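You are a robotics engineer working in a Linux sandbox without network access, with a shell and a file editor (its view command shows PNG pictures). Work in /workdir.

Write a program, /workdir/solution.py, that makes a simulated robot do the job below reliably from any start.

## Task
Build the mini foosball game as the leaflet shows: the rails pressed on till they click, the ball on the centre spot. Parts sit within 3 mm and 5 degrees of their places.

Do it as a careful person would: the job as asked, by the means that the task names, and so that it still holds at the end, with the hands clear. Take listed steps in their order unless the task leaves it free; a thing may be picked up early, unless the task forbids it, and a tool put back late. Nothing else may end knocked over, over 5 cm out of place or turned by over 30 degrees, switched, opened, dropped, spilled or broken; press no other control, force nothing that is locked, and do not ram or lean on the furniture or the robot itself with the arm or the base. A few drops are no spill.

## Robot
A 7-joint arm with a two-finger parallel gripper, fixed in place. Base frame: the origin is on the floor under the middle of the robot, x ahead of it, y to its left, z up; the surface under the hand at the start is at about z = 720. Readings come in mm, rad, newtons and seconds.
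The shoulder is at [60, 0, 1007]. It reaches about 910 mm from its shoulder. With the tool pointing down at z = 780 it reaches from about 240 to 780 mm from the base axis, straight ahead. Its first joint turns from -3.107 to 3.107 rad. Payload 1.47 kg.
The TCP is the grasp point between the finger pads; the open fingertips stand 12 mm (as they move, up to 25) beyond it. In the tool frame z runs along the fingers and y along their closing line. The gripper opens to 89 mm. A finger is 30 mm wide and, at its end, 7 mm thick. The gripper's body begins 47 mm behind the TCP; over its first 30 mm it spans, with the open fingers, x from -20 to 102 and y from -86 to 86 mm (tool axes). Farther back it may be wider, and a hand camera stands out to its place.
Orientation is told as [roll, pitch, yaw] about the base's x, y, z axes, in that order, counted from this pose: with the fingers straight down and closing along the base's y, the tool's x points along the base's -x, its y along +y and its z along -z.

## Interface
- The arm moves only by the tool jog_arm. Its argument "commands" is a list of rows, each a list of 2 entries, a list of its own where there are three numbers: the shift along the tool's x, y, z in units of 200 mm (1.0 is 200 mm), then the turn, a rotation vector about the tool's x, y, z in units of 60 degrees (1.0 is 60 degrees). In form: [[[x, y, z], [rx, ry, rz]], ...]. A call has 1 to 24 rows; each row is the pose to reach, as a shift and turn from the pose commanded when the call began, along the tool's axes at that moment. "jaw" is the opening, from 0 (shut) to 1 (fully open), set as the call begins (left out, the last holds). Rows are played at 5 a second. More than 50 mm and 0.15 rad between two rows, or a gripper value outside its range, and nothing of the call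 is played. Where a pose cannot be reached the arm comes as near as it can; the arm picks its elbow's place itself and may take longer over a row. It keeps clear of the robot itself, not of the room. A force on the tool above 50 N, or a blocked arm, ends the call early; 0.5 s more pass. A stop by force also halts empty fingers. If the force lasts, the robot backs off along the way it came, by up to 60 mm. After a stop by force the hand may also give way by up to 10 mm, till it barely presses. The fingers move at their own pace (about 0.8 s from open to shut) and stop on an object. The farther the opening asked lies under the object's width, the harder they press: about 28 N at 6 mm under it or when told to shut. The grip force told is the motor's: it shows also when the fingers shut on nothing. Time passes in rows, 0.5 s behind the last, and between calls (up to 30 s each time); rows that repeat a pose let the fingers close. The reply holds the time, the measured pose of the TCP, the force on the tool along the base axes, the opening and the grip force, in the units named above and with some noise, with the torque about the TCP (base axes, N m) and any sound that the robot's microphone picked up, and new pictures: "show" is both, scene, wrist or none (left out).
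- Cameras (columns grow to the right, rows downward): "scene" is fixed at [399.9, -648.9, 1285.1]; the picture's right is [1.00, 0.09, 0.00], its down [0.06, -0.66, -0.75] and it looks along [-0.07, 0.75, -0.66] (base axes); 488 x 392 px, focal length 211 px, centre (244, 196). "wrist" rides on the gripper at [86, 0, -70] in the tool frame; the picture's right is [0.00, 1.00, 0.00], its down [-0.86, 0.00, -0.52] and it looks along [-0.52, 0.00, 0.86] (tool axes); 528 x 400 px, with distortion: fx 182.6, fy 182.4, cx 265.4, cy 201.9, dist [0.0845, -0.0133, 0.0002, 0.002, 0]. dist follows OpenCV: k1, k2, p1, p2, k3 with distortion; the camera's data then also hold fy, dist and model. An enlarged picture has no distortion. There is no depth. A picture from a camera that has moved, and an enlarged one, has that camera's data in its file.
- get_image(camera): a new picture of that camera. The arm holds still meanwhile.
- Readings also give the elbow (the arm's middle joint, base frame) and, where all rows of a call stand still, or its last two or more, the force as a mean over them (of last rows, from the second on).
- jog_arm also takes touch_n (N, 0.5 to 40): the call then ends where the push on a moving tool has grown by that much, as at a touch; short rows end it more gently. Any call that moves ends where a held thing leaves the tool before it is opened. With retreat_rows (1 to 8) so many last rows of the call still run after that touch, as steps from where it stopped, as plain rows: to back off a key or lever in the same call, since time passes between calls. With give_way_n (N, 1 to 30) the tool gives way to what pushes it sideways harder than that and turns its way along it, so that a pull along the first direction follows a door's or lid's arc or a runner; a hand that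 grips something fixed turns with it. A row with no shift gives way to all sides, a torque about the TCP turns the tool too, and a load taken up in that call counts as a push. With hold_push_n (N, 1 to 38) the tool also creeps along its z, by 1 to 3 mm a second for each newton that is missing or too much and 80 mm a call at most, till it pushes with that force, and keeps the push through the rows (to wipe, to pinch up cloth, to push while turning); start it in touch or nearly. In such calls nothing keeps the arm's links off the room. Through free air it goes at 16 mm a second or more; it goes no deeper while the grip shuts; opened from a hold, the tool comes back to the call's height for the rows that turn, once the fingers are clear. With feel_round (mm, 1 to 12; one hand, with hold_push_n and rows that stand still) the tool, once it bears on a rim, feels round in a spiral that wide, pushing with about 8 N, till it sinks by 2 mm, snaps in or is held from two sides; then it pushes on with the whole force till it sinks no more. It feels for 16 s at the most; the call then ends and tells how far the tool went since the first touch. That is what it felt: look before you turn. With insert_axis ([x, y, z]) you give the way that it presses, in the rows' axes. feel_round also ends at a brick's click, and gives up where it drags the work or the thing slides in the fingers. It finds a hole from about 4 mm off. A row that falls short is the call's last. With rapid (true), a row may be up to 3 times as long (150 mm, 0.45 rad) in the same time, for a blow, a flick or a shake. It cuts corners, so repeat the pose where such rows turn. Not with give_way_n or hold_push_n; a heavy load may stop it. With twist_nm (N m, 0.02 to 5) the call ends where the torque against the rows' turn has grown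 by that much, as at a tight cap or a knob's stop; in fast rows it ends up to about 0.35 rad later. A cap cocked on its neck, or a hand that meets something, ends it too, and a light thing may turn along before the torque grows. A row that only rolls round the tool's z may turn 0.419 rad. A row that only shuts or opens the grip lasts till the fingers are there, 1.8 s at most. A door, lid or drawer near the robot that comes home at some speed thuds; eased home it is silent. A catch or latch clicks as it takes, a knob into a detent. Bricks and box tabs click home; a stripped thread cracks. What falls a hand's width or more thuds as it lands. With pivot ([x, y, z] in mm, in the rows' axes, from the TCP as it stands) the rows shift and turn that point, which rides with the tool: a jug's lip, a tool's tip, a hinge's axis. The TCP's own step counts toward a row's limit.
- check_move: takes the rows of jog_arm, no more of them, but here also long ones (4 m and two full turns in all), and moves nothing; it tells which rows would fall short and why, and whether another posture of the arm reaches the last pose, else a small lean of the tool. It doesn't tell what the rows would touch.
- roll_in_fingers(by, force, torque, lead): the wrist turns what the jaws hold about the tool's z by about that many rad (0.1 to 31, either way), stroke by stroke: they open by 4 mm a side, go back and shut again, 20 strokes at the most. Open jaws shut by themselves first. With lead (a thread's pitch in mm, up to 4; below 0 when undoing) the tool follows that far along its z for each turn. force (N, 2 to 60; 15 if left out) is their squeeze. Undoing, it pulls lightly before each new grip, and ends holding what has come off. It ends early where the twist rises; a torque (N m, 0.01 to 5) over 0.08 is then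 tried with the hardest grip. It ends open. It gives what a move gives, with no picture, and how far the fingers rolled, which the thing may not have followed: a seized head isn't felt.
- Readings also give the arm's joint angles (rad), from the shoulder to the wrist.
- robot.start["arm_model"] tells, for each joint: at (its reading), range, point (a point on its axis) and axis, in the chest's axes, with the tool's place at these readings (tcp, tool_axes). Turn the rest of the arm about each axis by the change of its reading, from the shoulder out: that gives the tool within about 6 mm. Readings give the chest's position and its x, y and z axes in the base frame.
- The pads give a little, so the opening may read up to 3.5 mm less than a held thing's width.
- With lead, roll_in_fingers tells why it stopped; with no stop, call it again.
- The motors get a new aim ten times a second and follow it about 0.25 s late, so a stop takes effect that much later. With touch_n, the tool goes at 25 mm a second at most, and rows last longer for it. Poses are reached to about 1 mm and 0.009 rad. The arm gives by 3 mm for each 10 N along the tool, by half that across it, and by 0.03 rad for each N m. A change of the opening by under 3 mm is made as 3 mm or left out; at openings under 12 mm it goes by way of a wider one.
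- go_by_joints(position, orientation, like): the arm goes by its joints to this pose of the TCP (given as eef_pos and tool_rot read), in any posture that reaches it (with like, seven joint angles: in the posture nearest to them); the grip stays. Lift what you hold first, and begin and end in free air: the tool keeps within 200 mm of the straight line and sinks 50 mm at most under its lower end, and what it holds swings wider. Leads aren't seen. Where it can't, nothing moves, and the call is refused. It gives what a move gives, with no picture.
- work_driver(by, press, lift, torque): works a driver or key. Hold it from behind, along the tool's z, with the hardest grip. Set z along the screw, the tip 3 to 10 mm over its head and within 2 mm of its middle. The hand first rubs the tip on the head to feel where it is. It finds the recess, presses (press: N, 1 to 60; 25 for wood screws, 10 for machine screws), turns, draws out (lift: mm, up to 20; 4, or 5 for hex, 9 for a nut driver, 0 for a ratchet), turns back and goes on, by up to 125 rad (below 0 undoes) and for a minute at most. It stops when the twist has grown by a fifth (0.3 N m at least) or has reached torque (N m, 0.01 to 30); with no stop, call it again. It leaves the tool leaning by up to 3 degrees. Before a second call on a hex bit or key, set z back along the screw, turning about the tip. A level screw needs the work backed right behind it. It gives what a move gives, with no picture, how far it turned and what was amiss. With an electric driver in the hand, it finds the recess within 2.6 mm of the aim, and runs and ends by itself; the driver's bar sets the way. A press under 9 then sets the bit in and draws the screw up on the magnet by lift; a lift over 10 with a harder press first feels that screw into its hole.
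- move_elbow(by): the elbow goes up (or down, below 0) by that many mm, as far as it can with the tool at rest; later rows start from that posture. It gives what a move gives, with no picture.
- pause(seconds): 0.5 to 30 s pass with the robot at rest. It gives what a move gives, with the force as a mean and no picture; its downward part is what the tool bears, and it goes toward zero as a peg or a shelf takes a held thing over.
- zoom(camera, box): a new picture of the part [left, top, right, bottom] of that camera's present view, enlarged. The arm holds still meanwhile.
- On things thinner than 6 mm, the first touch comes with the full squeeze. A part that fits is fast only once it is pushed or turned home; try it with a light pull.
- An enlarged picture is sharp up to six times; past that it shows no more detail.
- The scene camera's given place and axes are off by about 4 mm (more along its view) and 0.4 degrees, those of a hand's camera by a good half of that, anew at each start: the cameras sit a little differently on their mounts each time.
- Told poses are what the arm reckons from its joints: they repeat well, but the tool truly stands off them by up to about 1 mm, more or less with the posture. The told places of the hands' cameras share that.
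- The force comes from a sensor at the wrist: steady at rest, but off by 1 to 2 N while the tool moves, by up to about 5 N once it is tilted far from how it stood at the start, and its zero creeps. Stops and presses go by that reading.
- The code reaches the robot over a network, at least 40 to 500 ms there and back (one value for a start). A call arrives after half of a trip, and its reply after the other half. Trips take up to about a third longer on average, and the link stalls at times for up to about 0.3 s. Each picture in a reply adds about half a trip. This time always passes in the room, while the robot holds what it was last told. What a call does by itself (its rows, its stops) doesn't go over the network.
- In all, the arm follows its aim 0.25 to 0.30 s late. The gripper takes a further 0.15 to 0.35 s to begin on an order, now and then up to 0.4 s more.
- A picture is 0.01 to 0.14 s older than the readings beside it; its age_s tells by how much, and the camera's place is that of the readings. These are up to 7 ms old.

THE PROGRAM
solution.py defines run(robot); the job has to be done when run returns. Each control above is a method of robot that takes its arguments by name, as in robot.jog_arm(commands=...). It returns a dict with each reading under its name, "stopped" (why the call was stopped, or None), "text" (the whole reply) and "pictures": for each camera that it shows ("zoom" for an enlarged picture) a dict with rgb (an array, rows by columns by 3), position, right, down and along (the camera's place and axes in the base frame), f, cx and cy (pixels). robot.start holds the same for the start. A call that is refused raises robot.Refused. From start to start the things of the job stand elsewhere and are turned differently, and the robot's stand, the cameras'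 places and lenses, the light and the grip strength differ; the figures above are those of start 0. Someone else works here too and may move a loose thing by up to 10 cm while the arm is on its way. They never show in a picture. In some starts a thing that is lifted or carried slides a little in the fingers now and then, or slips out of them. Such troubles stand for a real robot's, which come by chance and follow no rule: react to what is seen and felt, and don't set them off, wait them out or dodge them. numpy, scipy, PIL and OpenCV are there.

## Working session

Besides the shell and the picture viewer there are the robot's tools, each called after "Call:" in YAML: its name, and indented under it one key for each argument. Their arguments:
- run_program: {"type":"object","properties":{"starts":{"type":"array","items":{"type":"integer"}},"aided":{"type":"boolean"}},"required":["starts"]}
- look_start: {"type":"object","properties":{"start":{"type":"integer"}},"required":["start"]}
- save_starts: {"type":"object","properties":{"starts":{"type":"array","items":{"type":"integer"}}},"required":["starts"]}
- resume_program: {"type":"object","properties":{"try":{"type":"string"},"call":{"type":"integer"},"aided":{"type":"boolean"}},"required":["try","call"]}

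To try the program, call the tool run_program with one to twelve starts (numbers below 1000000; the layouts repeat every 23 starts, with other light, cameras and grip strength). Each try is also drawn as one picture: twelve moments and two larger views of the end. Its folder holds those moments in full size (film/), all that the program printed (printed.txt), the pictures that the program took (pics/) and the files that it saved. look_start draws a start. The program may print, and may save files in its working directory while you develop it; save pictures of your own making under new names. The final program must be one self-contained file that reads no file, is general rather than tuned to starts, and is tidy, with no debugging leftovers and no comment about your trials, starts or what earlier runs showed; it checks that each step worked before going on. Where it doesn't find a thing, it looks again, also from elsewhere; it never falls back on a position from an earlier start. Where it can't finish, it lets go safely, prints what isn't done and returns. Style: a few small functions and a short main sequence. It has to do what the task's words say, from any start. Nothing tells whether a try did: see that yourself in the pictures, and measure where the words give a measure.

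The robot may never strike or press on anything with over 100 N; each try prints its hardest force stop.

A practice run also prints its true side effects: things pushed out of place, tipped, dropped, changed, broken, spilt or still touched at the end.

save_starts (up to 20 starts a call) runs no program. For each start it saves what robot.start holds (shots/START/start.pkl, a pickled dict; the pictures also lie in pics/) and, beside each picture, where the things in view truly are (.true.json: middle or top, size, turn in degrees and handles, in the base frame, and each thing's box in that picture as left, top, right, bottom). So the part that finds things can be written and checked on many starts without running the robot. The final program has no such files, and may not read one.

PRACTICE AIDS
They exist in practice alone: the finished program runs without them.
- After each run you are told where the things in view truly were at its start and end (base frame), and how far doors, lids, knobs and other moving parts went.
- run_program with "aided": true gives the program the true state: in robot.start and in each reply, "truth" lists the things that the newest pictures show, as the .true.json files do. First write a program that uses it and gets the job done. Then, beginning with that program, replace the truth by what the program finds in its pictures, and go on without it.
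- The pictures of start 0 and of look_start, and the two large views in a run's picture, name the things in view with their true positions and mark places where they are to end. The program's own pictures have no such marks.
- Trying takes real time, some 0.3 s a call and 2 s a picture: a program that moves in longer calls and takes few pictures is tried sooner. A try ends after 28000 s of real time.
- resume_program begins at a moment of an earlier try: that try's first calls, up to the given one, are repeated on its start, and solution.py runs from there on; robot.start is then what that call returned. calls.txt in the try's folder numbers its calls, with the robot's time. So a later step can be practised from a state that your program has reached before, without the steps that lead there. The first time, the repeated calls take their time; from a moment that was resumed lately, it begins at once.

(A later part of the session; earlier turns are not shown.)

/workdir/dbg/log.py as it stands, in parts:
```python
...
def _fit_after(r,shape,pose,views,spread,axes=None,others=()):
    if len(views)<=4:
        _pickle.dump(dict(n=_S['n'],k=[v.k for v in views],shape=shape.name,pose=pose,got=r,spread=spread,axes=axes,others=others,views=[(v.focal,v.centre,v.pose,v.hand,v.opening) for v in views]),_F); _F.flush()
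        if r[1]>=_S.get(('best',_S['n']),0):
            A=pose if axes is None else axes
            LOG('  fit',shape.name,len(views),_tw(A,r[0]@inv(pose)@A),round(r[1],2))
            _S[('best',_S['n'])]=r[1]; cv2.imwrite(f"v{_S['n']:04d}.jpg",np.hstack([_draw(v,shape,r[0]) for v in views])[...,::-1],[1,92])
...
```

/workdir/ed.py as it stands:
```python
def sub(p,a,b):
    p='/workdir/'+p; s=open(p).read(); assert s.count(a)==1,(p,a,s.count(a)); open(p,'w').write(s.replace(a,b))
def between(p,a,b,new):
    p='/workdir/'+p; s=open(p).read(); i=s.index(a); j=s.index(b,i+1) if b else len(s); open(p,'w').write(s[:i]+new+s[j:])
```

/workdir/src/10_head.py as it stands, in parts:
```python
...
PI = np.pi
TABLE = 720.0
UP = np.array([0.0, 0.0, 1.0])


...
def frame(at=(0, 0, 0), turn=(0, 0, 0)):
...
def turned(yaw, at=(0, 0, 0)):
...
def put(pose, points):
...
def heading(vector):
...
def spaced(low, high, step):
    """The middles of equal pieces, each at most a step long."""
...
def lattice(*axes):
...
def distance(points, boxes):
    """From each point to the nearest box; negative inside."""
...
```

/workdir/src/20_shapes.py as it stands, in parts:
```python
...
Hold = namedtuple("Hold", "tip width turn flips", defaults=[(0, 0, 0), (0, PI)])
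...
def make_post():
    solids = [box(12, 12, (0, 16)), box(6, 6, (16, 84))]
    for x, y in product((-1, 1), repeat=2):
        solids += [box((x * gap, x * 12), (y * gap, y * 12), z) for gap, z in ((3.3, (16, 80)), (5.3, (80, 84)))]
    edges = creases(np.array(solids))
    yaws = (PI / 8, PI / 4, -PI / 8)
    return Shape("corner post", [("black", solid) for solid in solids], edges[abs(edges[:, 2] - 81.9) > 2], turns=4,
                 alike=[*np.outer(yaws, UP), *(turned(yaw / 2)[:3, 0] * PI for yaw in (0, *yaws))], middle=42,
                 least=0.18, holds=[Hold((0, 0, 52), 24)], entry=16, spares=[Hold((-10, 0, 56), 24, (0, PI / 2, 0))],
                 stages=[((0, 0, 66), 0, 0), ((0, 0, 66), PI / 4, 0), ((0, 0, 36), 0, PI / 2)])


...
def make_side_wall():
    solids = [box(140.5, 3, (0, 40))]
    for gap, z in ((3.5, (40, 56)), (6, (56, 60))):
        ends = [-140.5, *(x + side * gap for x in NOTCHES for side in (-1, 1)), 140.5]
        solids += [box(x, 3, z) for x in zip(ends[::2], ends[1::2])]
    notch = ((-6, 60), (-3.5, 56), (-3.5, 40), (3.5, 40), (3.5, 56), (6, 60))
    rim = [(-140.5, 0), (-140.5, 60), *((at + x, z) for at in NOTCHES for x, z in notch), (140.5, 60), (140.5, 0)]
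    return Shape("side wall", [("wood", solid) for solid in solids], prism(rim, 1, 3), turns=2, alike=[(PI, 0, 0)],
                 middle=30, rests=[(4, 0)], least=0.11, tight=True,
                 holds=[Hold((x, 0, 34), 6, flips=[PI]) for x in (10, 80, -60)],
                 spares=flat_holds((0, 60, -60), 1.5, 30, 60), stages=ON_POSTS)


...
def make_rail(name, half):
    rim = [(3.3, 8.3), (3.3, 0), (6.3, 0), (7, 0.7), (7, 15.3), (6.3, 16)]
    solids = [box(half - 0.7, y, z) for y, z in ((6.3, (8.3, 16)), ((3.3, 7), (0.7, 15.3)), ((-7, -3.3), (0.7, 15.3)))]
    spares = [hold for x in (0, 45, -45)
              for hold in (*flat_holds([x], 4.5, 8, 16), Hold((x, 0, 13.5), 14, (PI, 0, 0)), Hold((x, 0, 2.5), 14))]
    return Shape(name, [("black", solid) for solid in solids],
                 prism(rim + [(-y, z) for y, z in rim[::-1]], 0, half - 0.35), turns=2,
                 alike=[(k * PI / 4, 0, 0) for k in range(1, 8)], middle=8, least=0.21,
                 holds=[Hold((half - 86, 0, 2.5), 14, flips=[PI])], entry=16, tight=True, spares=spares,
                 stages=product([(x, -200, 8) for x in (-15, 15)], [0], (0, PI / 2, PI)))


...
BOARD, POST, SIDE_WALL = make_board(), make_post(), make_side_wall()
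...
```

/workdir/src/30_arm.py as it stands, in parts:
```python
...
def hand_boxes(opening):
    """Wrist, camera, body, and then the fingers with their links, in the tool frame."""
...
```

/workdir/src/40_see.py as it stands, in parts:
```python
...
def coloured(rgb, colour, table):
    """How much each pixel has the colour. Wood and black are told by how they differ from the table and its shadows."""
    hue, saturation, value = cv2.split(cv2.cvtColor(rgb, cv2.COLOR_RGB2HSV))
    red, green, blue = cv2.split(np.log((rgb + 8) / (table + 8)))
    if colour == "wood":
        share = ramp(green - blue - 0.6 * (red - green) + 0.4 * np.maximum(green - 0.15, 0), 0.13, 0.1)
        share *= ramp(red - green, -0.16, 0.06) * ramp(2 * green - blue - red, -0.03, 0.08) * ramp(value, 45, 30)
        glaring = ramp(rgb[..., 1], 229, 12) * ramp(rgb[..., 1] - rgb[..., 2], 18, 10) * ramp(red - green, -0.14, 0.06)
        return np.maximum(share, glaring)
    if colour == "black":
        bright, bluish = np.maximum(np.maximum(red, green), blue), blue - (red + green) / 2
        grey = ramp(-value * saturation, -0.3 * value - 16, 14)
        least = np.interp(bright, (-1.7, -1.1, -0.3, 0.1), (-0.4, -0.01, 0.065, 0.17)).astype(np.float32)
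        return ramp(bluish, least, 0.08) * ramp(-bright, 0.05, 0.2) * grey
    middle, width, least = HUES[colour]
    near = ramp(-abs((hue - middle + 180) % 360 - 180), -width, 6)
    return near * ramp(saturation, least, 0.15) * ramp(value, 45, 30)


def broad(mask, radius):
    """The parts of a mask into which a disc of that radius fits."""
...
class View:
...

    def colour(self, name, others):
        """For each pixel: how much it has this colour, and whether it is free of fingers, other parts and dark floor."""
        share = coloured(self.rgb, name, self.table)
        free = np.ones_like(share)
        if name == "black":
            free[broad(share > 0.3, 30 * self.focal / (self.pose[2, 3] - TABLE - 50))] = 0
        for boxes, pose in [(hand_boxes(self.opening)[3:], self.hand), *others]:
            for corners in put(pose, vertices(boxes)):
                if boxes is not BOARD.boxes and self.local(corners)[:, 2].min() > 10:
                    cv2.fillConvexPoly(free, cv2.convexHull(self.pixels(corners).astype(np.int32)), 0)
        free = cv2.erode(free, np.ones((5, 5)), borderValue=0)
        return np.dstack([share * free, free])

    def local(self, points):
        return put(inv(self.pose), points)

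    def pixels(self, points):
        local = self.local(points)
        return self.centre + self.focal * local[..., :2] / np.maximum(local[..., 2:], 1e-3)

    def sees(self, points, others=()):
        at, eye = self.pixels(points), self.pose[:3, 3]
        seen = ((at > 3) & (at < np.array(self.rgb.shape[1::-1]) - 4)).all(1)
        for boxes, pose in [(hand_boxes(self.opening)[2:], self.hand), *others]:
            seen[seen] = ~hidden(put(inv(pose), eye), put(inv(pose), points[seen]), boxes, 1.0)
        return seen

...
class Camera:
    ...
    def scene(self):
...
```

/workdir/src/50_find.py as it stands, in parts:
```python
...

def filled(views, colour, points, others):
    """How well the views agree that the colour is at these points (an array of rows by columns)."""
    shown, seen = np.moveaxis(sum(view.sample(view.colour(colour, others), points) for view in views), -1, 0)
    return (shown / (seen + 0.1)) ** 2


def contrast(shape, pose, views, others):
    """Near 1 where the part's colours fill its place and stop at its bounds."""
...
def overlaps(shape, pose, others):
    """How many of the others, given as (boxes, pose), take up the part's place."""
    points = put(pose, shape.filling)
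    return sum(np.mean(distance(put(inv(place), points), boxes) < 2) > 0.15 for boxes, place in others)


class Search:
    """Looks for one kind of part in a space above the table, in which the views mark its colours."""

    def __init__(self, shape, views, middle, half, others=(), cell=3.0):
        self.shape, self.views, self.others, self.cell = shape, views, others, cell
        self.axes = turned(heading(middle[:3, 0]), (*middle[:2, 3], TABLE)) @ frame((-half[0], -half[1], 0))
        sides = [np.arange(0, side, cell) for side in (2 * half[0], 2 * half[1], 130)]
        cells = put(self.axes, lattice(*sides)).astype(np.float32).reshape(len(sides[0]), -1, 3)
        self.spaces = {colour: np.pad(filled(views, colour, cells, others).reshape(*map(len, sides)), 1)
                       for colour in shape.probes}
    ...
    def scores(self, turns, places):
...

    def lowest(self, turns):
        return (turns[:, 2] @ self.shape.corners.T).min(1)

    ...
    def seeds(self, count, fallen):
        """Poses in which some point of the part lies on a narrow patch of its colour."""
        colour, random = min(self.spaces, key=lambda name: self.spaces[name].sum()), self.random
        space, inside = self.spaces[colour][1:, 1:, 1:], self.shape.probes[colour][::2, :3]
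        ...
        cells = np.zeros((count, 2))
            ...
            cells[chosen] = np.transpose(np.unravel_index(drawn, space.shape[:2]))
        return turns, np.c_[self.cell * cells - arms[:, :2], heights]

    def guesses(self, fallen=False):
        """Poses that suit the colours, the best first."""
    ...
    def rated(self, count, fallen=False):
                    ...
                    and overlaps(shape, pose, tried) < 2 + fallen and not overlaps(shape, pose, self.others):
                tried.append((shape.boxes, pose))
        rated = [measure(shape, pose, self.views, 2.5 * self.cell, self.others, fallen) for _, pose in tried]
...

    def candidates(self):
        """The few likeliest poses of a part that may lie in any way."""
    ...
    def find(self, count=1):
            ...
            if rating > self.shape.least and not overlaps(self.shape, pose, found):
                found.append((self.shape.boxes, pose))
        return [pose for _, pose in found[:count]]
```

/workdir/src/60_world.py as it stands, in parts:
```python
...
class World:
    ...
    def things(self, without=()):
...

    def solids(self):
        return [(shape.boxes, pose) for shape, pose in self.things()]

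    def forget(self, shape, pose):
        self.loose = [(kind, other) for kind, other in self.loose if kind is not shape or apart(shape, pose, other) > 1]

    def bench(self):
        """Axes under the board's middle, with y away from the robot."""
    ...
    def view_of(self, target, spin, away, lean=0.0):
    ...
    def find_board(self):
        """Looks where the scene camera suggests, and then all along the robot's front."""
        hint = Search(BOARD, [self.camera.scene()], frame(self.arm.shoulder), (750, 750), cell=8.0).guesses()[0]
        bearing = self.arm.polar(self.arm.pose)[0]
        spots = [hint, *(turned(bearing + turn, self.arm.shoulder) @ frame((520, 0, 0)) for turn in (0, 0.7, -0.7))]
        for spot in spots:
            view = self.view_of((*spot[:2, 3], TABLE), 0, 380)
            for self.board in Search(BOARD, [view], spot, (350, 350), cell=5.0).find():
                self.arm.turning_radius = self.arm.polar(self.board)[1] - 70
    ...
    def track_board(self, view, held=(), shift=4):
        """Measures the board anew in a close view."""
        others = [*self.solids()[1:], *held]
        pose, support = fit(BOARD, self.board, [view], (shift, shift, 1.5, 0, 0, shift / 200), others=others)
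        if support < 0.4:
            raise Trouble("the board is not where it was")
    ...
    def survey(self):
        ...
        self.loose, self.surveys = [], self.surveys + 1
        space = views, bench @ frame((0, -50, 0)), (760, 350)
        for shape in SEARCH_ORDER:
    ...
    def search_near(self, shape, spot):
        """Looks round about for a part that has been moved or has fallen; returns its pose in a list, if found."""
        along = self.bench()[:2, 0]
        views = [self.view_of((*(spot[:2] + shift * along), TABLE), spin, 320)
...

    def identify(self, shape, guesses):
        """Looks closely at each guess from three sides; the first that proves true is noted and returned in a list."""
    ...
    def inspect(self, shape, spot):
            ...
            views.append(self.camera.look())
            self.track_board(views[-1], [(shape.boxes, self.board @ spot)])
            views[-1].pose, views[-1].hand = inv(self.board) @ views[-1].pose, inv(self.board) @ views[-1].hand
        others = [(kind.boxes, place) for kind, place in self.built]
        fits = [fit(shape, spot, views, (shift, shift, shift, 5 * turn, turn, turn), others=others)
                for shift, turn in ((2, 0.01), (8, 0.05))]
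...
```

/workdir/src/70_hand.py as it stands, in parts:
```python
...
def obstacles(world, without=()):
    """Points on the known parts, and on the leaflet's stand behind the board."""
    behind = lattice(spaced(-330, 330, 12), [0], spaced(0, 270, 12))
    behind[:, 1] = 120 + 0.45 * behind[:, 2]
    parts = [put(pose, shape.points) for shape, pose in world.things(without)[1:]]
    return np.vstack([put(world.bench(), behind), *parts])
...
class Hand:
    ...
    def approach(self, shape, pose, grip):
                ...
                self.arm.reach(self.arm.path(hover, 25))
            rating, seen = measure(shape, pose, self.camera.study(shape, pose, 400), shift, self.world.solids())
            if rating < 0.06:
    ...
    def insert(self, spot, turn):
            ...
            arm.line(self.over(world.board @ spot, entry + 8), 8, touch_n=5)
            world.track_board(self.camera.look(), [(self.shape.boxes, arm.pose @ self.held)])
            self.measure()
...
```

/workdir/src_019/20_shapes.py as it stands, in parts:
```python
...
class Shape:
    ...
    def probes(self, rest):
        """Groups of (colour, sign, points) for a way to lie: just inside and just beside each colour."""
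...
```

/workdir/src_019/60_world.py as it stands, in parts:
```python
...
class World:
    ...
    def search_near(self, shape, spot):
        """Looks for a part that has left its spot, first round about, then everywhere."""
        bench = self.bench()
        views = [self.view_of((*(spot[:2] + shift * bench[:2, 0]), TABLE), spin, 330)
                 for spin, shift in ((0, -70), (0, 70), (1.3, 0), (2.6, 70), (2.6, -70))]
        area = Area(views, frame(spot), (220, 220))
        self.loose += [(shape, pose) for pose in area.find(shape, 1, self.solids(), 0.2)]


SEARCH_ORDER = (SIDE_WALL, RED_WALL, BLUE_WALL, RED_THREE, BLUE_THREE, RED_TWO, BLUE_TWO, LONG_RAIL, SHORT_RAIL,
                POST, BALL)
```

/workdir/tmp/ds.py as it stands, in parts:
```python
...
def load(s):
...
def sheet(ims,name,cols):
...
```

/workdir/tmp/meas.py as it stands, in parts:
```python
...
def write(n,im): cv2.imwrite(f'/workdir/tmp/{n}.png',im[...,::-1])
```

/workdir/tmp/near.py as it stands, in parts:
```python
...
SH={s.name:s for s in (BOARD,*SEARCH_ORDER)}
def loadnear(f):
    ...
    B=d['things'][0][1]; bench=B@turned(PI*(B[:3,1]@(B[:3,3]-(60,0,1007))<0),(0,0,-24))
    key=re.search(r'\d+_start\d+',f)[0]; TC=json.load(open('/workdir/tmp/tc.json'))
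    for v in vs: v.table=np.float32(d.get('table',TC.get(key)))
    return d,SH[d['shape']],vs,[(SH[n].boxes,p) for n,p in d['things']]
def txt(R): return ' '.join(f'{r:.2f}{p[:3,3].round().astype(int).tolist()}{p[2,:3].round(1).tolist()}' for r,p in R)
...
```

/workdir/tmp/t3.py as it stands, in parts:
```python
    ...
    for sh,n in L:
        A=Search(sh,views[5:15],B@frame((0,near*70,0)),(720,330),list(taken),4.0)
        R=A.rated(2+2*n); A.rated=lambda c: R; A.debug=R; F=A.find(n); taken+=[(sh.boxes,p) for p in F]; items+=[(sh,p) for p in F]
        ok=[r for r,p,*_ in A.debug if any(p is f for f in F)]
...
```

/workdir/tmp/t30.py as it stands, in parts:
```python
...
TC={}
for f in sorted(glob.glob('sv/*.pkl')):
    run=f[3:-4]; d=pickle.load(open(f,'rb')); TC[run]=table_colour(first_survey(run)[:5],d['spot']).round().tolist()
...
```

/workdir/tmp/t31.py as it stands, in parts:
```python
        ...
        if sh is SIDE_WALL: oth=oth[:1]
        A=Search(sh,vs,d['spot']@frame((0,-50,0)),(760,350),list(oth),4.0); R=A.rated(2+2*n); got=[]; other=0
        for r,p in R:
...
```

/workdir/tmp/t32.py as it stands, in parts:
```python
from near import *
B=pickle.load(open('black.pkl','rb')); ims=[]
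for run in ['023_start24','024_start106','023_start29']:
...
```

```bash
cd /workdir && python3 - <<'E'
from ed import *
sub('src/20_shapes.py','least=0.18, holds=[Hold((0, 0, 52), 24)]','least=0.16, holds=[Hold((0, 0, 52), 24)]')
sub('src/20_shapes.py','least=0.21,','least=0.25,')
sub('src/20_shapes.py','least=0.11,','least=0.12,')
E
cd tmp; python3 near.py ../runs/024_start102/near0160.pkl ../runs/024_start107/near0133.pkl ../runs/024_start108/near0173.pkl ../runs/024_start107/near0575.pkl
```

```text
runs/024_start102/near0160.pkl corner post 13 
  N 0.05[397, 257, 720][0.0, 0.0, 1.0] 0.03[456, 7, 720][0.0, 0.0, 1.0] 
  F 0.25[390, 299, 733][1.0, 0.0, -0.0] 0.24[389, 299, 733][1.0, 0.1, 0.0] 0.12[284, 28, 792][0.8, -0.2, -0.6]
runs/024_start107/near0133.pkl corner post 12 
  N 0.09[217, 710, 720][0.0, 0.0, 1.0] 0.04[513, 584, 720][0.0, 0.0, 1.0] 
  F 0.31[232, 701, 741][-0.1, 0.5, 0.9] 0.31[233, 700, 741][-0.1, 0.5, 0.8] 0.20[51, 567, 840][0.8, 0.3, -0.5]
runs/024_start108/near0173.pkl corner post 10 
  N 0.08[410, 115, 720][0.0, 0.0, 1.0] 0.05[217, -2, 720][0.0, 0.0, 1.0] 
  F 0.12[240, 9, 792][-0.2, -0.6, -0.8] 0.07[271, 406, 846][-0.0, 0.8, -0.6] 0.07[235, 7, 797][0.1, 0.7, -0.7]
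runs/024_start107/near0575.pkl blue 3-player rod 59 
  N 0.24[293, 560, 779][0.1, -0.0, 1.0] 0.13[303, 553, 767][0.1, -0.2, 1.0] 
  F 0.49[292, 561, 789][-0.0, 0.0, 1.0] 0.31[293, 561, 796][-0.1, 0.1, 1.0] 0.27[292, 562, 772][0.1, -0.0, -1.0]
```

View /workdir/tmp/o.png

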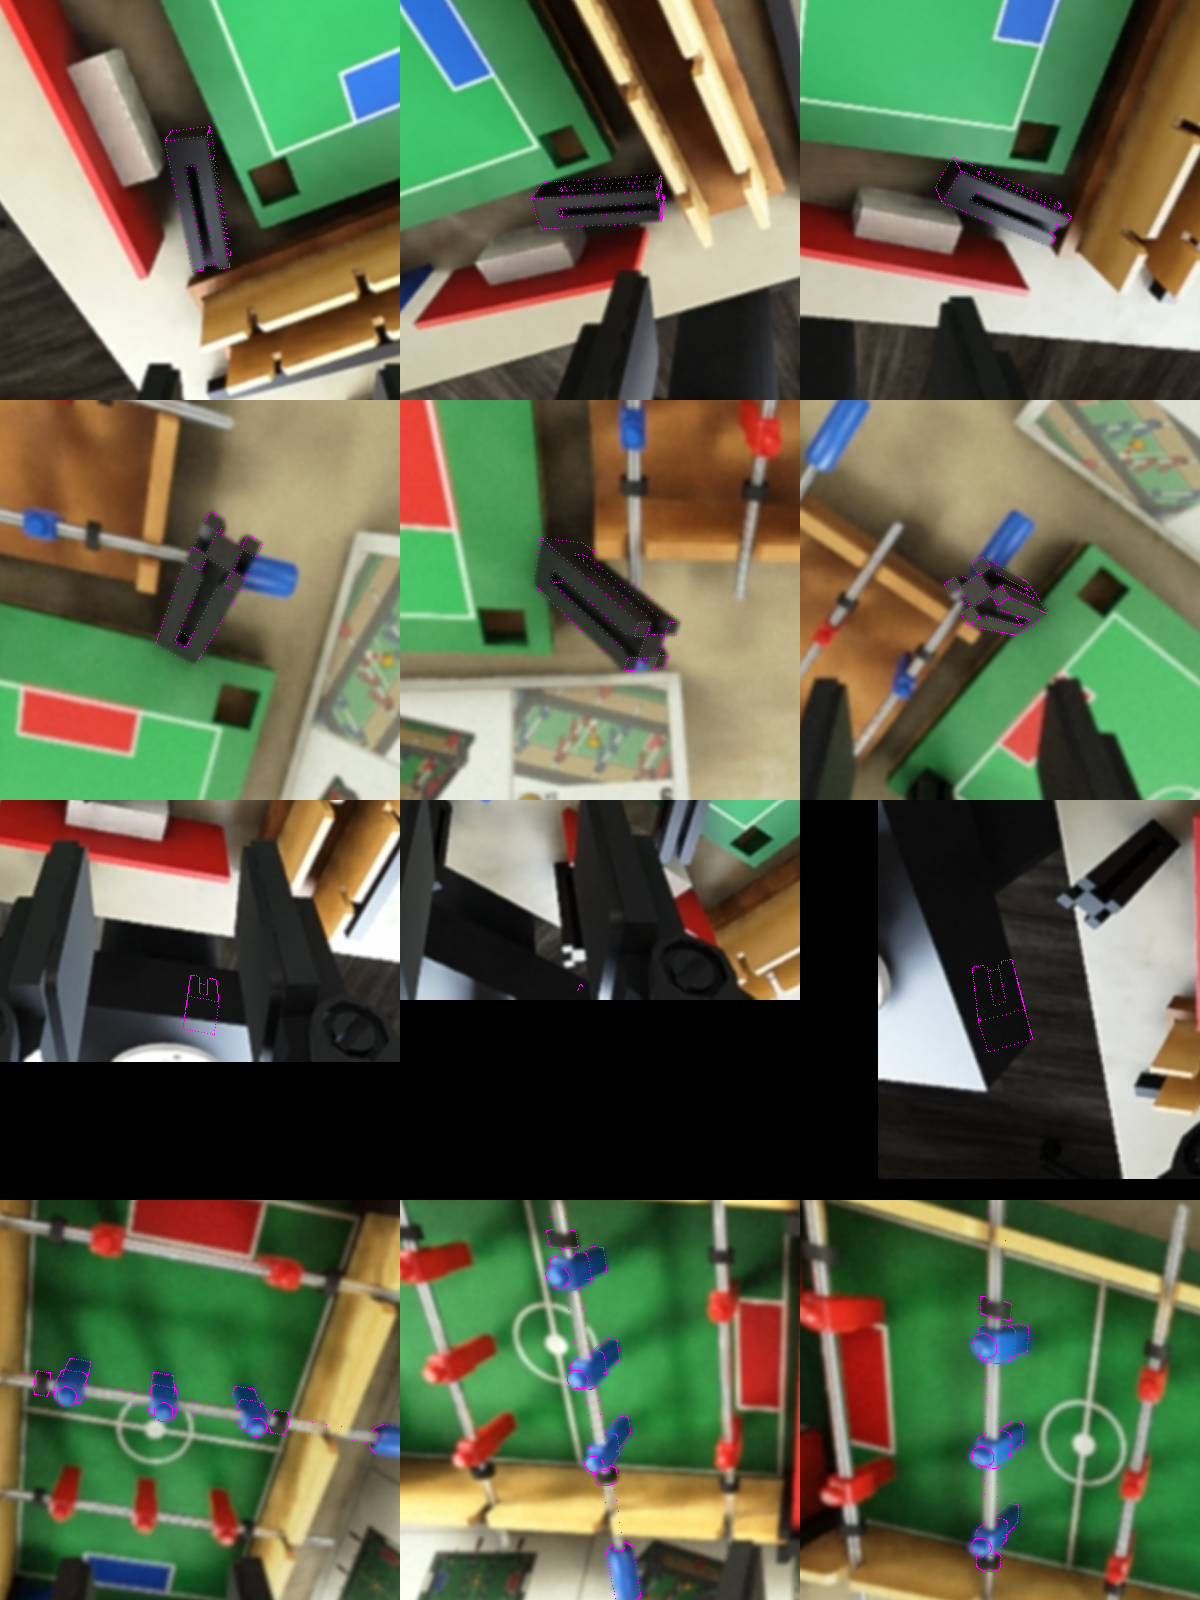

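```bash
cd /workdir/tmp && cat > t34.py <<'E'
from near import *
d,sh,vs,oth=loadnear(sys.argv[1]); ims=[]
print([(t['centre'],t['yaw'],t['tilt']) for t in d['truth'] if 'post' in t['name']], d['spot'])
for v in vs[:5]:
    c=v.colour('black',oth)
    ims+=[v.rgb.astype('u1'),np.dstack([c[...,0]*255,c[...,0]*255,c[...,0]*255+(1-c[...,1])*160]).clip(0,255).astype('u1')]
sheet([cv2.resize(i,None,fx=.75,fy=.75,interpolation=cv2.INTER_AREA) for i in ims],'o',4)
E
python3 t34.py ../runs/024_start108/near0173.pkl
```

```text
[([431.0, 350.0, 770.0], -88.0, 0), ([305.0, 267.0, 762.0], -113.0, 0), ([436.0, 135.0, 756.0], -54.0, 90), ([315.0, 130.0, 762.0], -44.0, 0)] [475.5 205.4 912.8]
```

View /workdir/tmp/o.png

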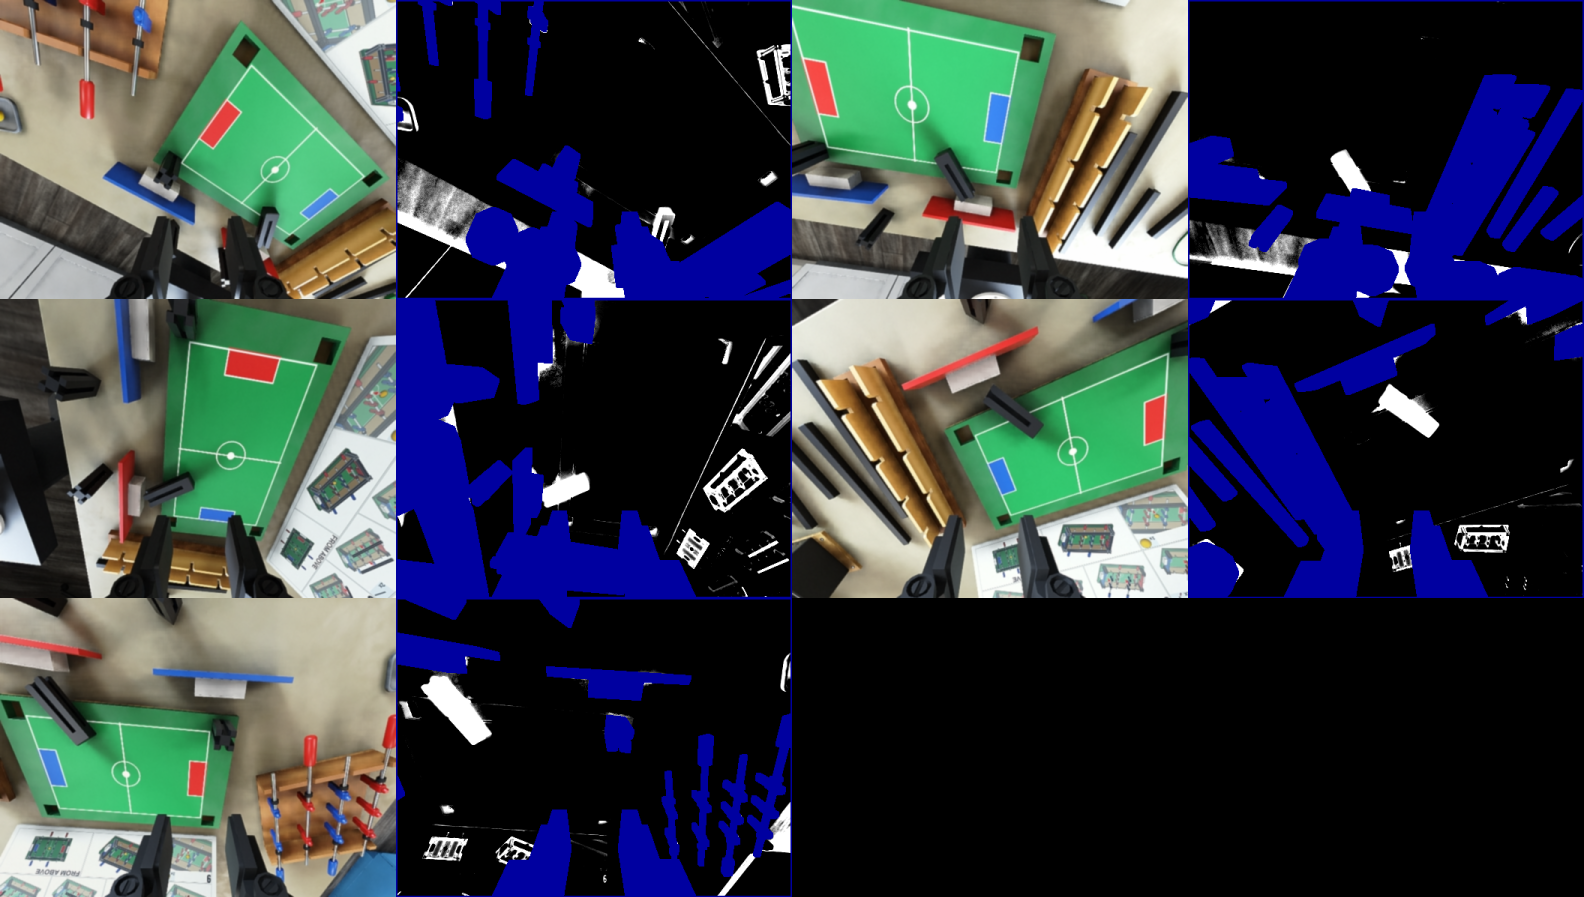

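```bash
cd /workdir/tmp && cat > t35.py <<'E'
from near import *
d,sh,vs,oth=loadnear(sys.argv[1])
A=Search(sh,vs[:5],frame(d['spot']),(300,300),oth)
G=A.guesses(True); 
S=lambda p: A.scores((inv(A.axes)@p)[None,:3,:3],(inv(A.axes)@p)[None,:3,3])[0]
for p in G[:400:40]: print(round(S(p),2),put(p,sh.corners).mean(0).round(),p[2,:3].round(1),overlaps(sh,p,oth),round(contrast(sh,p,vs[:5],oth),2))
E
python3 t35.py ../runs/024_start108/near0173.pkl; grep -n "IDENT\|TRUE\|FALLEN" ../runs/024_start108/log.txt | cut -c1-220 | head
```

```text
0.74 [210.  -4. 759.] [-0.6  0.6  0.5] 0 0.64
0.65 [204.  -6. 759.] [ 0.5 -0.3  0.8] 0 0.48
0.62 [209.  -3. 759.] [ 0.9 -0.1  0.4] 0 0.46
0.6 [235.   5. 783.] [ 0.7 -0.5  0.5] 0 0.57
0.57 [206.  -5. 759.] [-0.3  0.4  0.8] 0 0.48
0.55 [261.  13. 799.] [1.  0.1 0.3] 0 0.5
0.54 [223.   3. 765.] [ 0.3 -0.3  0.9] 0 0.53
0.53 [414. 118. 767.] [ 0.  -0.1  1. ] 0 0.45
0.51 [243. 311. 802.] [ 0.9 -0.1  0.3] 0 0.48
0.51 [222.  50. 747.] [ 0.9 -0.1 -0.5] 0 0.47
125:[108 225] FALLEN corner post 0.35(533 247 755)(1.0 -0.0 0.0) 0.20(355 315 810)(-0.8 -0.3 -0.5) 0.19(380 201 828)(0.8 -0.3 -0.5) 0.17(358 52 844)(-0.0 0.7 -0.7)
136:[118 261] IDENTIFY corner post 3 (532.9 247.1 755.8)(1.00 -0.01 0.00)
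137:[118 261]   TRUE (431 350 770)y-88t0 (305 267 762)y-113t0 (497 225 756)y-148t90 (315 130 762)y-44t0
167:[143 321] FALLEN corner post 0.13(346 498 836)(1.0 -0.2 -0.0) 0.08(399 346 748)(-0.0 -0.1 1.0) 0.08(402 293 761)(0.2 -0.9 -0.4) 0.07(405 360 732)(-0.0 0.4 0.9)
205:[173 418] IDENTIFY corner post 3
206:[173 418]   TRUE (431 350 770)y-88t0 (305 267 762)y-113t0 (436 135 756)y-54t90 (315 130 762)y-44t0
306:[262 555] FALLEN corner post 0.22(724 643 802)(0.7 0.7 -0.1) 0.19(796 625 818)(-0.7 0.1 -0.7) 0.15(672 -374 735)(1.0 -0.0 -0.0) 0.12(586 -445 747)(1.0 0.0 -0.1)
343:[293 675] IDENTIFY corner post 3
344:[293 675]   TRUE (431 350 770)y-88t0 (605 358 770)y-88t0 (436 135 756)y-54t90 (444 57 770)y-88t0
375:[324 730] FALLEN corner post 0.26(615 -470 832)(0.8 -0.3 -0.6) 0.21(198 297 833)(0.8 -0.6 -0.2) 0.20(180 304 846)(-0.7 0.5 -0.5) 0.16(593 -450 851)(0.5 -0.7 -0.5)
```

```bash
cd /workdir && grep -n "at its end" -B9 runs/024_start108/log.txt | grep -v "fit \|measure" | cut -c1-420 | head -24; grep -n "PLAN" runs/024_start108/log.txt | sed -n 3,8p | cut -c1-250; echo; grep -n "at its end" -B7 runs/024_start105/log.txt | grep -v "fit \|measure" | cut -c1-330 | head -12;  python3 - <<'E'
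import pickle,numpy as np
d=pickle.load(open('/workdir/runs/007_start1/data.pkl','rb'))['start']
for k,v in d['arm_model'].items(): print(k,np.round(v,3).tolist() if not isinstance(v,str) else v)
print(d['chest position'],d['joint angles'])
E
```

```text
142-[118 261] PLAN corner post 6 (532.9 247.1 755.8) up (1.00 -0.01 0.00) grip (19.0 0.0 65.8) 36 lean 41 49 spin 0.09 1.16 to (0 0 24) (0 0 1)
143-[119 270]   . jog_arm 24 {'jaw': np.float64(0.4)} (446.8 203.9 875.0) (16.2 25.7 -113.4) F (0.0 0.0 0.2) T (-0.01 0.02 0.00) w 35.6 J3/7 (0.27 -1.13) 
144-[120 273]   . jog_arm 12 {'jaw': np.float64(0.4)} (452.4 197.3 870.1) (0.7 40.9 -147.3) F (0.2 -0.3 0.5) T (0.02 0.05 0.04) w 35.6 J3/7 (0.09 -2.54) 
145-[121 276]   . jog_arm 3 {'touch_n': 5} (452.2 196.1 809.1) (0.7 40.9 -147.8) F (0.1 -0.1 0.2) T (0.00 0.04 0.01) w 35.6 J3/7 (0.04 -2.96) 
146-[122 280]   . jog_arm 14 {'touch_n': 5} (477.3 213.8 775.3) (0.7 40.9 -147.3) F (0.0 -0.4 0.5) T (0.02 0.02 0.03) w 35.6 J3/7 (-0.36 -2.75) 
147-[123 282]   . jog_arm 3 {'jaw': 0.17} (477.3 213.5 775.4) (0.5 41.2 -147.4) F (0.2 -0.3 0.2) T (0.01 0.03 0.03) w 24.0 J3/7 (-0.36 -2.75) 
148-[123 282] GRASP corner post done
149-[124 284]   . jog_arm 6  (477.1 212.9 800.0) (0.5 41.2 -147.4) F (-0.1 -0.6 -0.2) T (0.04 0.00 0.02) w 24.0 J3/7 (-0.48 -2.64) 
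150-[125 285]   . jog_arm 3  (477.5 213.1 863.5) (0.6 41.2 -147.3) F (-0.3 -0.3 -0.3) T (0.02 -0.02 0.01) w 24.0 J3/7 (-0.43 -2.49) 
151:[126 290]   . jog_arm 24  (477.2 206.0 903.8) (20.5 -23.0 -110.0) F (-0.2 -0.2 -0.3) T (0.01 -0.03 0.02) w 24.0 J3/7 (1.09 -3.06) out of reach, approached as far as the arm can: row 21 (row 21: joint 6, 7 at its end (1 is at the shoulder); short by 4.0 mm and 0.052 rad)
152-[126 290] TROUBLE in set_down the arm did not get there
153:[127 292]   . jog_arm 5  (475.5 205.4 912.8) (20.6 -22.5 -110.0) F (0.1 -0.1 -0.3) T (0.01 0.02 0.00) w 24.0 J3/7 (1.11 -3.06) out of reach, approached as far as the arm can: row 3 (row 3: joint 6, 7 at its end (1 is at the shoulder); short by 7.0 mm and 0.0 rad)
154-[127 292] TROUBLE in set_down the arm did not get there
155-[128 293]   . jog_arm 3 {'jaw': 0.38} (475.5 205.5 912.7) (20.6 -22.5 -110.0) F (0.1 0.0 0.1) T (0.00 0.01 0.00) w 34.4 J3/7 (1.10 -3.06) heard: thud
156:[129 294]   . jog_arm 6  (470.7 210.2 921.5) (21.2 -22.2 -110.3) F (-0.2 -0.4 0.0) T (0.05 -0.04 0.03) w 34.4 J3/7 (1.09 -3.06) out of reach, approached as far as the arm can: row 3 (row 3: joint 6, 7 at its end (1 is at the shoulder); short by 7.0 mm and 0.0 rad)
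138:[118 261] PLAN corner post 511 (532.9 247.1 755.8) up (-1.00 0.01 0.00) grip (-9.8 0.0 81.0) 36 lean 48 41 spin 0.1 -2.1 to (-147 87 8) (0 0 1)
139:[118 261] PLAN corner post 0 (524.9 207.1 743.8) up (0.00 0.00 1.00) grip (0.0 0.0 76.9) 36 lean 0 0 spin 1.19 1.03 to (-147 87 8) (0 0 1)
140:[118 261] PLAN corner post 0 (524.9 207.1 743.8) up (0.00 0.00 1.00) grip (0.0 0.0 76.9) 36 lean 0 0 spin 0.41 1.03 to (-147 87 8) (0 0 1)
141:[118 261] PLAN corner post none
142:[118 261] PLAN corner post 6 (532.9 247.1 755.8) up (1.00 -0.01 0.00) grip (19.0 0.0 65.8) 36 lean 41 49 spin 0.09 1.16 to (0 0 24) (0 0 1)
207:[173 418] PLAN corner post 0 (305.6 266.8 720.0) up (0.00 0.00 1.00) grip (0.0 0.0 76.9) 36 lean 0 0 spin 0.35 1.03 to (-147 87 8) (0 0 1)

142-[117 318]   . jog_arm 10 {'jaw': np.float64(0.4)} (337.0 486.2 869.1) (0.6 40.9 -102.5) F (0.3 1.5 1.2) T (-0.30 0.06 -0.01) w 36.4 J3/7 (0.81 -1.81) 
143-[118 322]   . jog_arm 3 {'touch_n': 5} (336.8 487.2 809.2) (0.2 41.3 -102.7) F (0.7 1.5 1.0) T (-0.29 0.12 0.04) w 36.4 J3/7 (0.40 -2.49) 
144-[119 325]   . jog_arm 14 {'touch_n': 5} (343.0 514.8 774.4) (-0.3 41.0 -103.6) F (0.3 1.5 1.0) T (-0.28 0.06 -0.01) w 36.4 J3/7 (0.30 -2.59) 
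145-[120 327]   . jog_arm 3 {'jaw': 0.17} (342.8 514.7 774.4) (-0.3 41.0 -103.6) F (0.3 1.5 1.1) T (-0.29 0.04 -0.01) w 24.1 J3/7 (0.30 -2.59) 
146-[120 327] GRASP corner post done
147-[121 329]   . jog_arm 5  (342.2 515.4 799.4) (-0.3 41.0 -103.7) F (0.0 1.5 0.3) T (-0.27 0.04 -0.03) w 24.1 J3/7 (0.41 -2.49) 
148-[122 331]   . jog_arm 3  (342.6 514.8 863.4) (-0.3 41.1 -103.6) F (0.7 1.5 0.3) T (-0.27 0.12 0.06) w 24.1 J3/7 (0.98 -2.40) 
149:[123 335]   . jog_arm 24  (335.6 440.7 900.8) (23.9 -10.0 -72.8) F (1.5 1.1 -0.3) T (-0.16 0.24 -0.09) w 24.1 J3/7 (1.42 -3.06) out of reach, approached as far as the arm can: row 18 (row 18: joint 6, 7 at its end (1 is at the shoulder); short by 7.0 mm and 0.122 rad)
150-[123 335] TROUBLE in set_down the arm did not get there
151:[124 337]   . jog_arm 5  (333.8 440.1 910.5) (24.2 -9.4 -72.8) F (1.6 1.0 -0.3) T (-0.15 0.25 -0.08) w 24.1 J3/7 (1.43 -3.06) out of reach, approached as far as the arm can: row 3 (row 3: joint 6, 7 at its end (1 is at the shoulder); short by 6.0 mm and 0.0 rad)
at [1.411, 0.051, 0.028, 1.682, -0.001, 1.408, -1.703]
range [[-3.054, 3.054], [-2.025, 2.059], [-3.054, 3.054], [-0.052, 3.159], [-3.054, 3.054], [-1.658, 3.107], [-3.054, 3.054]]
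point [[60.0, 0.0, 0.0], [60.0, 0.0, 0.0], [62.4, 14.8, 292.6], [69.3, 66.8, 289.9], [115.5, 414.2, 310.9], [115.5, 414.2, 310.9], [125.4, 489.5, 213.9]]
axis [[0.0, 0.0, 1.0], [-0.987, 0.16, 0.0], [0.008, 0.05, 0.999], [-0.991, 0.132, 0.001], [0.13, 0.978, -0.162], [-0.991, 0.132, 0.001], [-0.001, -0.0, -1.0]]Traceback (most recent call last):
  File "<stdin>", line 3, in <module>
    return _wrapfunc(a, 'round', decimals=decimals, out=out)
    return _wrapit(obj, method, *args, **kwds)
    result = getattr(arr, method)(*args, **kwds)
numpy._core._exceptions._UFuncOutputCastingError: Cannot cast ufunc 'multiply' output from dtype('float64') to dtype('bool') with casting rule 'same_kind'
```

```bash
cd /workdir/tmp && cat > t36.py <<'E'
from near import *
B=pickle.load(open('black.pkl','rb')); R={}
for f in sorted(glob.glob('sv/*.pkl')):
    d=pickle.load(open(f,'rb'))
    for n,p in d['things'][1:]+B[f[3:-4]]:
        q=inv(d['spot'])@p; c=put(q,SH[n].corners); R.setdefault(n[-4:],[]).append((q[1,3],c[:,1].min(),c[:,1].max(),c[:,0].min(),c[:,0].max()))
for n,v in R.items(): v=np.array(v); print(n,v.min(0).round(),v.max(0).round())
E
python3 t36.py; grep -n "IDENT" ../runs/024_start105/log.txt | tail -3 | cut -c1-200; grep "CAL" ../runs/024_start105/log.txt; cat ../ed.py; python3 - <<'E'
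import pickle,glob,json,numpy as np
R=[]
for f in glob.glob('/workdir/shots/*/pics/*scene.true.json')+glob.glob('/workdir/shots/*/*scene.true.json'):
    T=json.load(open(f)); T=T if isinstance(T,list) else T.get('things',T)
    b=[t for t in T if 'board' in t['name'] and 'game' in t['name']]
    if not b: continue
    b=b[0]; c=np.array(b['centre'][:2]); a=np.radians(b['yaw']); y=np.array([-np.sin(a),np.cos(a)]); y*=np.sign(y@(c-(60,0))); x=np.array([y[1],-y[0]])
    for t in T:
        if 'centre' in t: p=np.array(t['centre'][:2])-c; R.append((t['name'],p@x,p@y))
for n in sorted({r[0] for r in R}):
    v=np.array([r[1:] for r in R if r[0]==n]); print(n,len(v),v.min(0).round(),v.max(0).round())
E
```

```text
wall [-215. -282. -184. -220.  -58.] [  29. -111.  170.  283.  295.]
 rod [-198. -312.  -42. -516. -495.] [  75.  -34.  224. -224. -199.]
post [-296. -313. -280. -449. -424.] [ -6. -18.   6. 271. 303.]
rail [-259. -290. -237.  286.  313.] [ 47. -38. 181. 510. 558.]
1221:[1092 2574] IDENTIFY ball 0
1239:[1109 2621] IDENTIFY ball 0
1258:[1127 2670] IDENTIFY ball 0
[17 44] CAL (86.96 -1.23 -68.18) (-0.42892 -0.42428 1.52839) (407.5 472.7 743.9)
def sub(p,a,b):
    p='/workdir/'+p; s=open(p).read(); assert s.count(a)==1,(p,a,s.count(a)); open(p,'w').write(s.replace(a,b))
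def between(p,a,b,new):
    p='/workdir/'+p; s=open(p).read(); i=s.index(a); j=s.index(b,i+1) if b else len(s); open(p,'w').write(s[:i]+new+s[j:])
blue goal wall 23 [-154. -214.] [ -49. -141.]
blue three-player rod 23 [-381.  -89.] [-320.   70.]
blue two-player rod 23 [-280.  -88.] [-211.  119.]
corner post 92 [-437. -296.] [287.  -2.]
game board 23 [0. 0.] [0. 0.]
long rail 27 [ 299. -164.] [404.  47.]
red goal wall 23 [  75. -207.] [ 122. -141.]
red three-player rod 23 [-461. -175.] [-372.  122.]
red two-player rod 23 [-506. -131.] [-264.   36.]
short rail 23 [ 356. -259.] [519. -25.]
side wall 46 [ 206. -122.] [288.  29.]
small ball 19 [-488. -264.] [-343. -104.]
```

```bash
cd /workdir && cp -r src src_024b && python3 - <<'E'
from ed import *
# ---- others are (shape, pose)
between('src/40_see.py','    def colour(self, name, others):','    def local(self, points):','''    def colour(self, name, others):
        """For each pixel: how much it has this colour, and how much that tells.

        The fingers, a dark floor and the known parts may hide what is sought, or have the same colour themselves.
        """
        share = coloured(self.rgb, name, self.table)
        like, unlike = np.ones((2, *share.shape), np.float32)
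        if name == "black":
            like[broad(share > 0.3, 30 * self.focal / (self.pose[2, 3] - TABLE - 50))] = 0
        solids = [(None, solid, self.hand) for solid in hand_boxes(self.opening)[3:]]
        solids += [(*solid, pose) for shape, pose in others if shape is not BOARD for solid in shape.solids]
        for colour, solid, pose in solids:
            corners = put(pose, lattice(*solid.T))
            if self.local(corners)[:, 2].min() > 10:
                hull = cv2.convexHull(self.pixels(corners).astype(np.int32))
                cv2.fillConvexPoly(like if colour in (name, None) else unlike, hull, 0)
        like, unlike = (cv2.erode(mask, np.ones((5, 5)), borderValue=0) for mask in (like, unlike))
        weight = like * np.maximum(unlike, share)
        return np.dstack([share * weight, weight])

''')
sub('src/40_see.py','''        for boxes, pose in [(hand_boxes(self.opening)[2:], self.hand), *others]:
''','''        for boxes, pose in [(hand_boxes(self.opening)[2:], self.hand), *((kind.boxes, pose) for kind, pose in others)]:
''')
sub('src/40_see.py','''        least = np.interp(bright, (-1.7, -1.1, -0.3, 0.1), (-0.4, -0.01, 0.065, 0.17)).astype(np.float32)
''','''        least = np.float32(np.interp(bright, (-1.7, -1.1, -0.3, 0.1), (-0.4, -0.01, 0.065, 0.17)))
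''')
F='src/50_find.py'
sub(F,'''def filled(views, colour, points, others):''','''def filled(views, colour, points, others, doubt=0.1):''')
sub(F,'(shown / (seen + 0.1)) ** 2','(shown / (seen + doubt)) ** 2')
sub(F,'''given as (boxes, pose)''','''given as (shape, pose)''')
sub(F,'''distance(put(inv(place), points), boxes) < 2) > 0.15 for boxes, place in others)
''','''distance(put(inv(place), points), kind.boxes) < 1.5) > 0.15 for kind, place in others)


def off_bench(points):
    """Which points, given in the bench's axes, lie over the floor or in the leaflet's stand."""
    x, y, z = points.T
    return (y < -340) | (y > LEAFLET_FOOT + LEAFLET_SLOPE * z) & (abs(x) < LEAFLET_HALF)
''')
between(F,'''    """Looks for one kind of part in a space''','''    def lowest(''','''    """Looks for one kind of part over a rectangle of the table, in a space in which the views mark its colours."""

    def __init__(self, shape, views, axes, low, high, others=(), cell=3.0):
        self.shape, self.views, self.others, self.cell = shape, views, others, cell
        self.axes, self.low = turned(heading(axes[:3, 0]), (*axes[:2, 3], TABLE)), np.array((*low, 0))
        sides = [np.arange(*ends, cell) for ends in zip(self.low, (*high, 130))]
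        cells = put(self.axes, lattice(*sides)).astype(np.float32).reshape(len(sides[0]), -1, 3)
        self.spaces = {colour: np.pad(filled(views, colour, cells, others, 0.6).reshape(*map(len, sides)), 1)
                       for colour in shape.probes}
        self.random = np.random.default_rng(0)

    def scores(self, turns, places):
        total = 0
        for colour, rows in self.shape.probes.items():
            cells = np.rint((turns @ rows[:, :3].T + (places - self.low)[..., None]) / self.cell).astype(int) + 1
            space = self.spaces[colour]
            total += space.ravel()[np.ravel_multi_index(cells.transpose(1, 0, 2), space.shape, "clip")] @ rows[:, 3]
        sunk = np.maximum(-6 - self.lowest(turns) - places[:, 2], 0)
        return total / len(self.spaces) - 0.03 * sunk - (self.shape is not BOARD) * off_bench(places)

''')
sub(F,'return turns, np.c_[self.cell * cells - arms[:, :2], heights]','return turns, self.low + np.c_[self.cell * cells - arms[:, :2], heights]')
sub(F,'tried.append((shape.boxes, pose))','tried.append((shape, pose))')
sub(F,'found.append((self.shape.boxes, pose))','found.append((self.shape, pose))')
sub('src/10_head.py','TABLE = 720.0\n','TABLE = 720.0\nLEAFLET_FOOT, LEAFLET_SLOPE, LEAFLET_HALF = 120, 0.45, 330\n')
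W='src/60_world.py'
between(W,'    def solids(self):','    def forget(','')
s=open(W).read().replace('self.solids()','self.things()').replace('[(shape.boxes, self.board @ spot)]','[(shape, self.board @ spot)]'); open(W,'w').write(s)
sub(W,'''        others = [(kind.boxes, place) for kind, place in self.built]
''','')
sub(W,'others=others)\n                for shift','others=self.built)\n                for shift')
sub(W,'''        hint = Search(BOARD, [self.camera.scene()], frame(self.arm.shoulder), (750, 750), cell=8.0).guesses()[0]
''','''        scene = Search(BOARD, [self.camera.scene()], frame(self.arm.shoulder), (-750, -750), (750, 750), cell=8.0)
''')
sub(W,'''        spots = [hint, *(turned(bearing + turn, self.arm.shoulder) @ frame((520, 0, 0)) for turn in (0, 0.7, -0.7))]
        for spot in spots:
''','''        front = [turned(bearing + turn, self.arm.shoulder) @ frame((520, 0, 0)) for turn in (0, 0.7, -0.7)]
        for spot in (scene.guesses()[0], *front):
''')
sub(W,'spot, (350, 350), cell','spot, (-350, -350), (350, 350), cell')
sub(W,'space = views, bench @ frame((0, -50, 0)), (760, 350)','space = views, bench, (-760, -400), (760, 300)')
between(W,'        along = self.bench()[:2, 0]','    def identify(','''        bench = self.bench()
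        x, y = np.clip(put(inv(bench), spot)[:2], (-600, -220), (600, 30))
        views = [self.view_of(put(bench, (x + shift, y, 0)), spin, 320)
                 for spin, shift in ((0, -120), (0, 120), (1.3, 0), (2.6, 120), (2.6, -120))]
        search = Search(shape, views, bench, (x - 320, -380), (x + 320, 240), self.things())
        return self.identify(shape, search.candidates())

''')
H='src/70_hand.py'
sub(H,'[(self.shape.boxes, arm.pose @ self.held)]','[(self.shape, arm.pose @ self.held)]')
sub(H,'self.world.solids()','self.world.things()')
sub(H,'''    behind = lattice(spaced(-330, 330, 12), [0], spaced(0, 270, 12))
    behind[:, 1] = 120 + 0.45 * behind[:, 2]
''','''    behind = lattice(spaced(-LEAFLET_HALF, LEAFLET_HALF, 12), [LEAFLET_FOOT], spaced(0, 270, 12))
    behind[:, 1] += LEAFLET_SLOPE * behind[:, 2]
''')
# offline tools
sub('tmp/near.py',"[(SH[n].boxes,p) for n,p in d['things']]","[(SH[n],p) for n,p in d['things']]")
sub('tmp/near.py',"    key=re.search","    d['bench']=bench; key=re.search")
sub('tmp/near.py',"A=Search(sh,vs[:5],frame(d['spot']),(300,300),oth)","x=put(inv(d['bench']),d['spot'])[0]; A=Search(sh,vs[:5],d['bench'],(x-320,-380),(x+320,240),oth)")
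s=open('tmp/t31.py').read().replace("d['spot']@frame((0,-50,0)),(760,350)","d['spot'],(-760,-400),(760,300)").replace('sh.boxes','sh'); open('tmp/t31.py','w').write(s)
s=open('tmp/t3.py').read().replace("B@frame((0,near*70,0)),(720,330)","B@turned(PI*(near>0)),(-760,-400),(760,300)").replace('sh.boxes','sh').replace('BOARD.boxes','BOARD'); open('tmp/t3.py','w').write(s)
E
grep -n "solids()" src/*.py dbg/*.py; sed -i "s/axes=axes,others=others,/axes=axes,others=[(k.name,p) for k,p in others],/" dbg/log.py; cd tmp; grep -n "PLAN long rail\|DROPPED" ../runs/024_start107/log.txt | cut -c1-60 | head -8; python3 near.py ../runs/024_start102/near0160.pkl ../runs/024_start107/near0133.pkl ../runs/024_start108/near0173.pkl ../runs/024_start107/near0695.pkl ../runs/024_start107/near0806.pkl
```

```text
105:[86 193] DROPPED
645:[550 1165] DROPPED
742:[638 1352] PLAN long rail 0 (506.8 185.9 720.0) up (0.00
756:[648 1378] DROPPED
812:[695 1504] PLAN long rail 0 (487.6 246.8 720.0) up (0.00
916:[806 1690] PLAN long rail 0 (487.8 248.1 720.7) up (-0.0
1010:[913 1859] PLAN long rail 0 (487.5 248.9 720.5) up (-0.
1113:[1030 2045] PLAN long rail 0 (487.9 250.0 720.4) up (-0
runs/024_start102/near0160.pkl corner post 15 
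  N 0.07[397, 257, 720][0.0, 0.0, 1.0] 0.07[403, 293, 720][0.0, 0.0, 1.0] 
  F 0.20[390, 299, 733][1.0, 0.0, 0.0] 0.19[390, 299, 733][1.0, 0.0, 0.0] 0.13[397, 303, 730][0.9, 0.5, -0.0]
runs/024_start107/near0133.pkl corner post 14 
  N 0.11[223, 706, 720][0.0, 0.0, 1.0] 0.06[213, 726, 720][0.0, 0.0, 1.0] 
  F 0.27[232, 701, 741][-0.1, 0.5, 0.9] 0.22[232, 701, 741][0.5, 0.1, 0.9] 0.14[211, 721, 798][0.1, 0.3, -0.9]
runs/024_start108/near0173.pkl corner post 9 
  N 0.08[408, 117, 720][0.0, 0.0, 1.0] 0.05[240, 1, 720][0.0, 0.0, 1.0] 
  F 0.33[471, 160, 756][-0.0, -1.0, -0.0] 0.33[471, 160, 755][-0.0, -1.0, 0.0] 0.33[471, 160, 756][0.0, 1.0, -0.0]
runs/024_start107/near0695.pkl long rail 14 
  N 0.04[237, 181, 720][0.0, 0.0, 1.0] 0.01[148, 239, 720][0.0, 0.0, 1.0] 
  F 0.36[251, 479, 798][-0.0, 0.0, 1.0] 0.27[221, 511, 798][-0.0, 0.0, 1.0] 0.18[249, 479, 791][-0.1, -1.0, -0.0]
runs/024_start107/near0806.pkl long rail 14 
  N 0.58[488, 248, 720][0.0, 0.0, 1.0] 0.27[470, 231, 720][0.0, 0.0, 1.0] 
  F 0.60[488, 248, 720][0.0, 0.0, 1.0] 0.59[488, 248, 719][-0.0, -0.0, 1.0] 0.59[488, 248, 719][-0.0, -0.0, 1.0]
```

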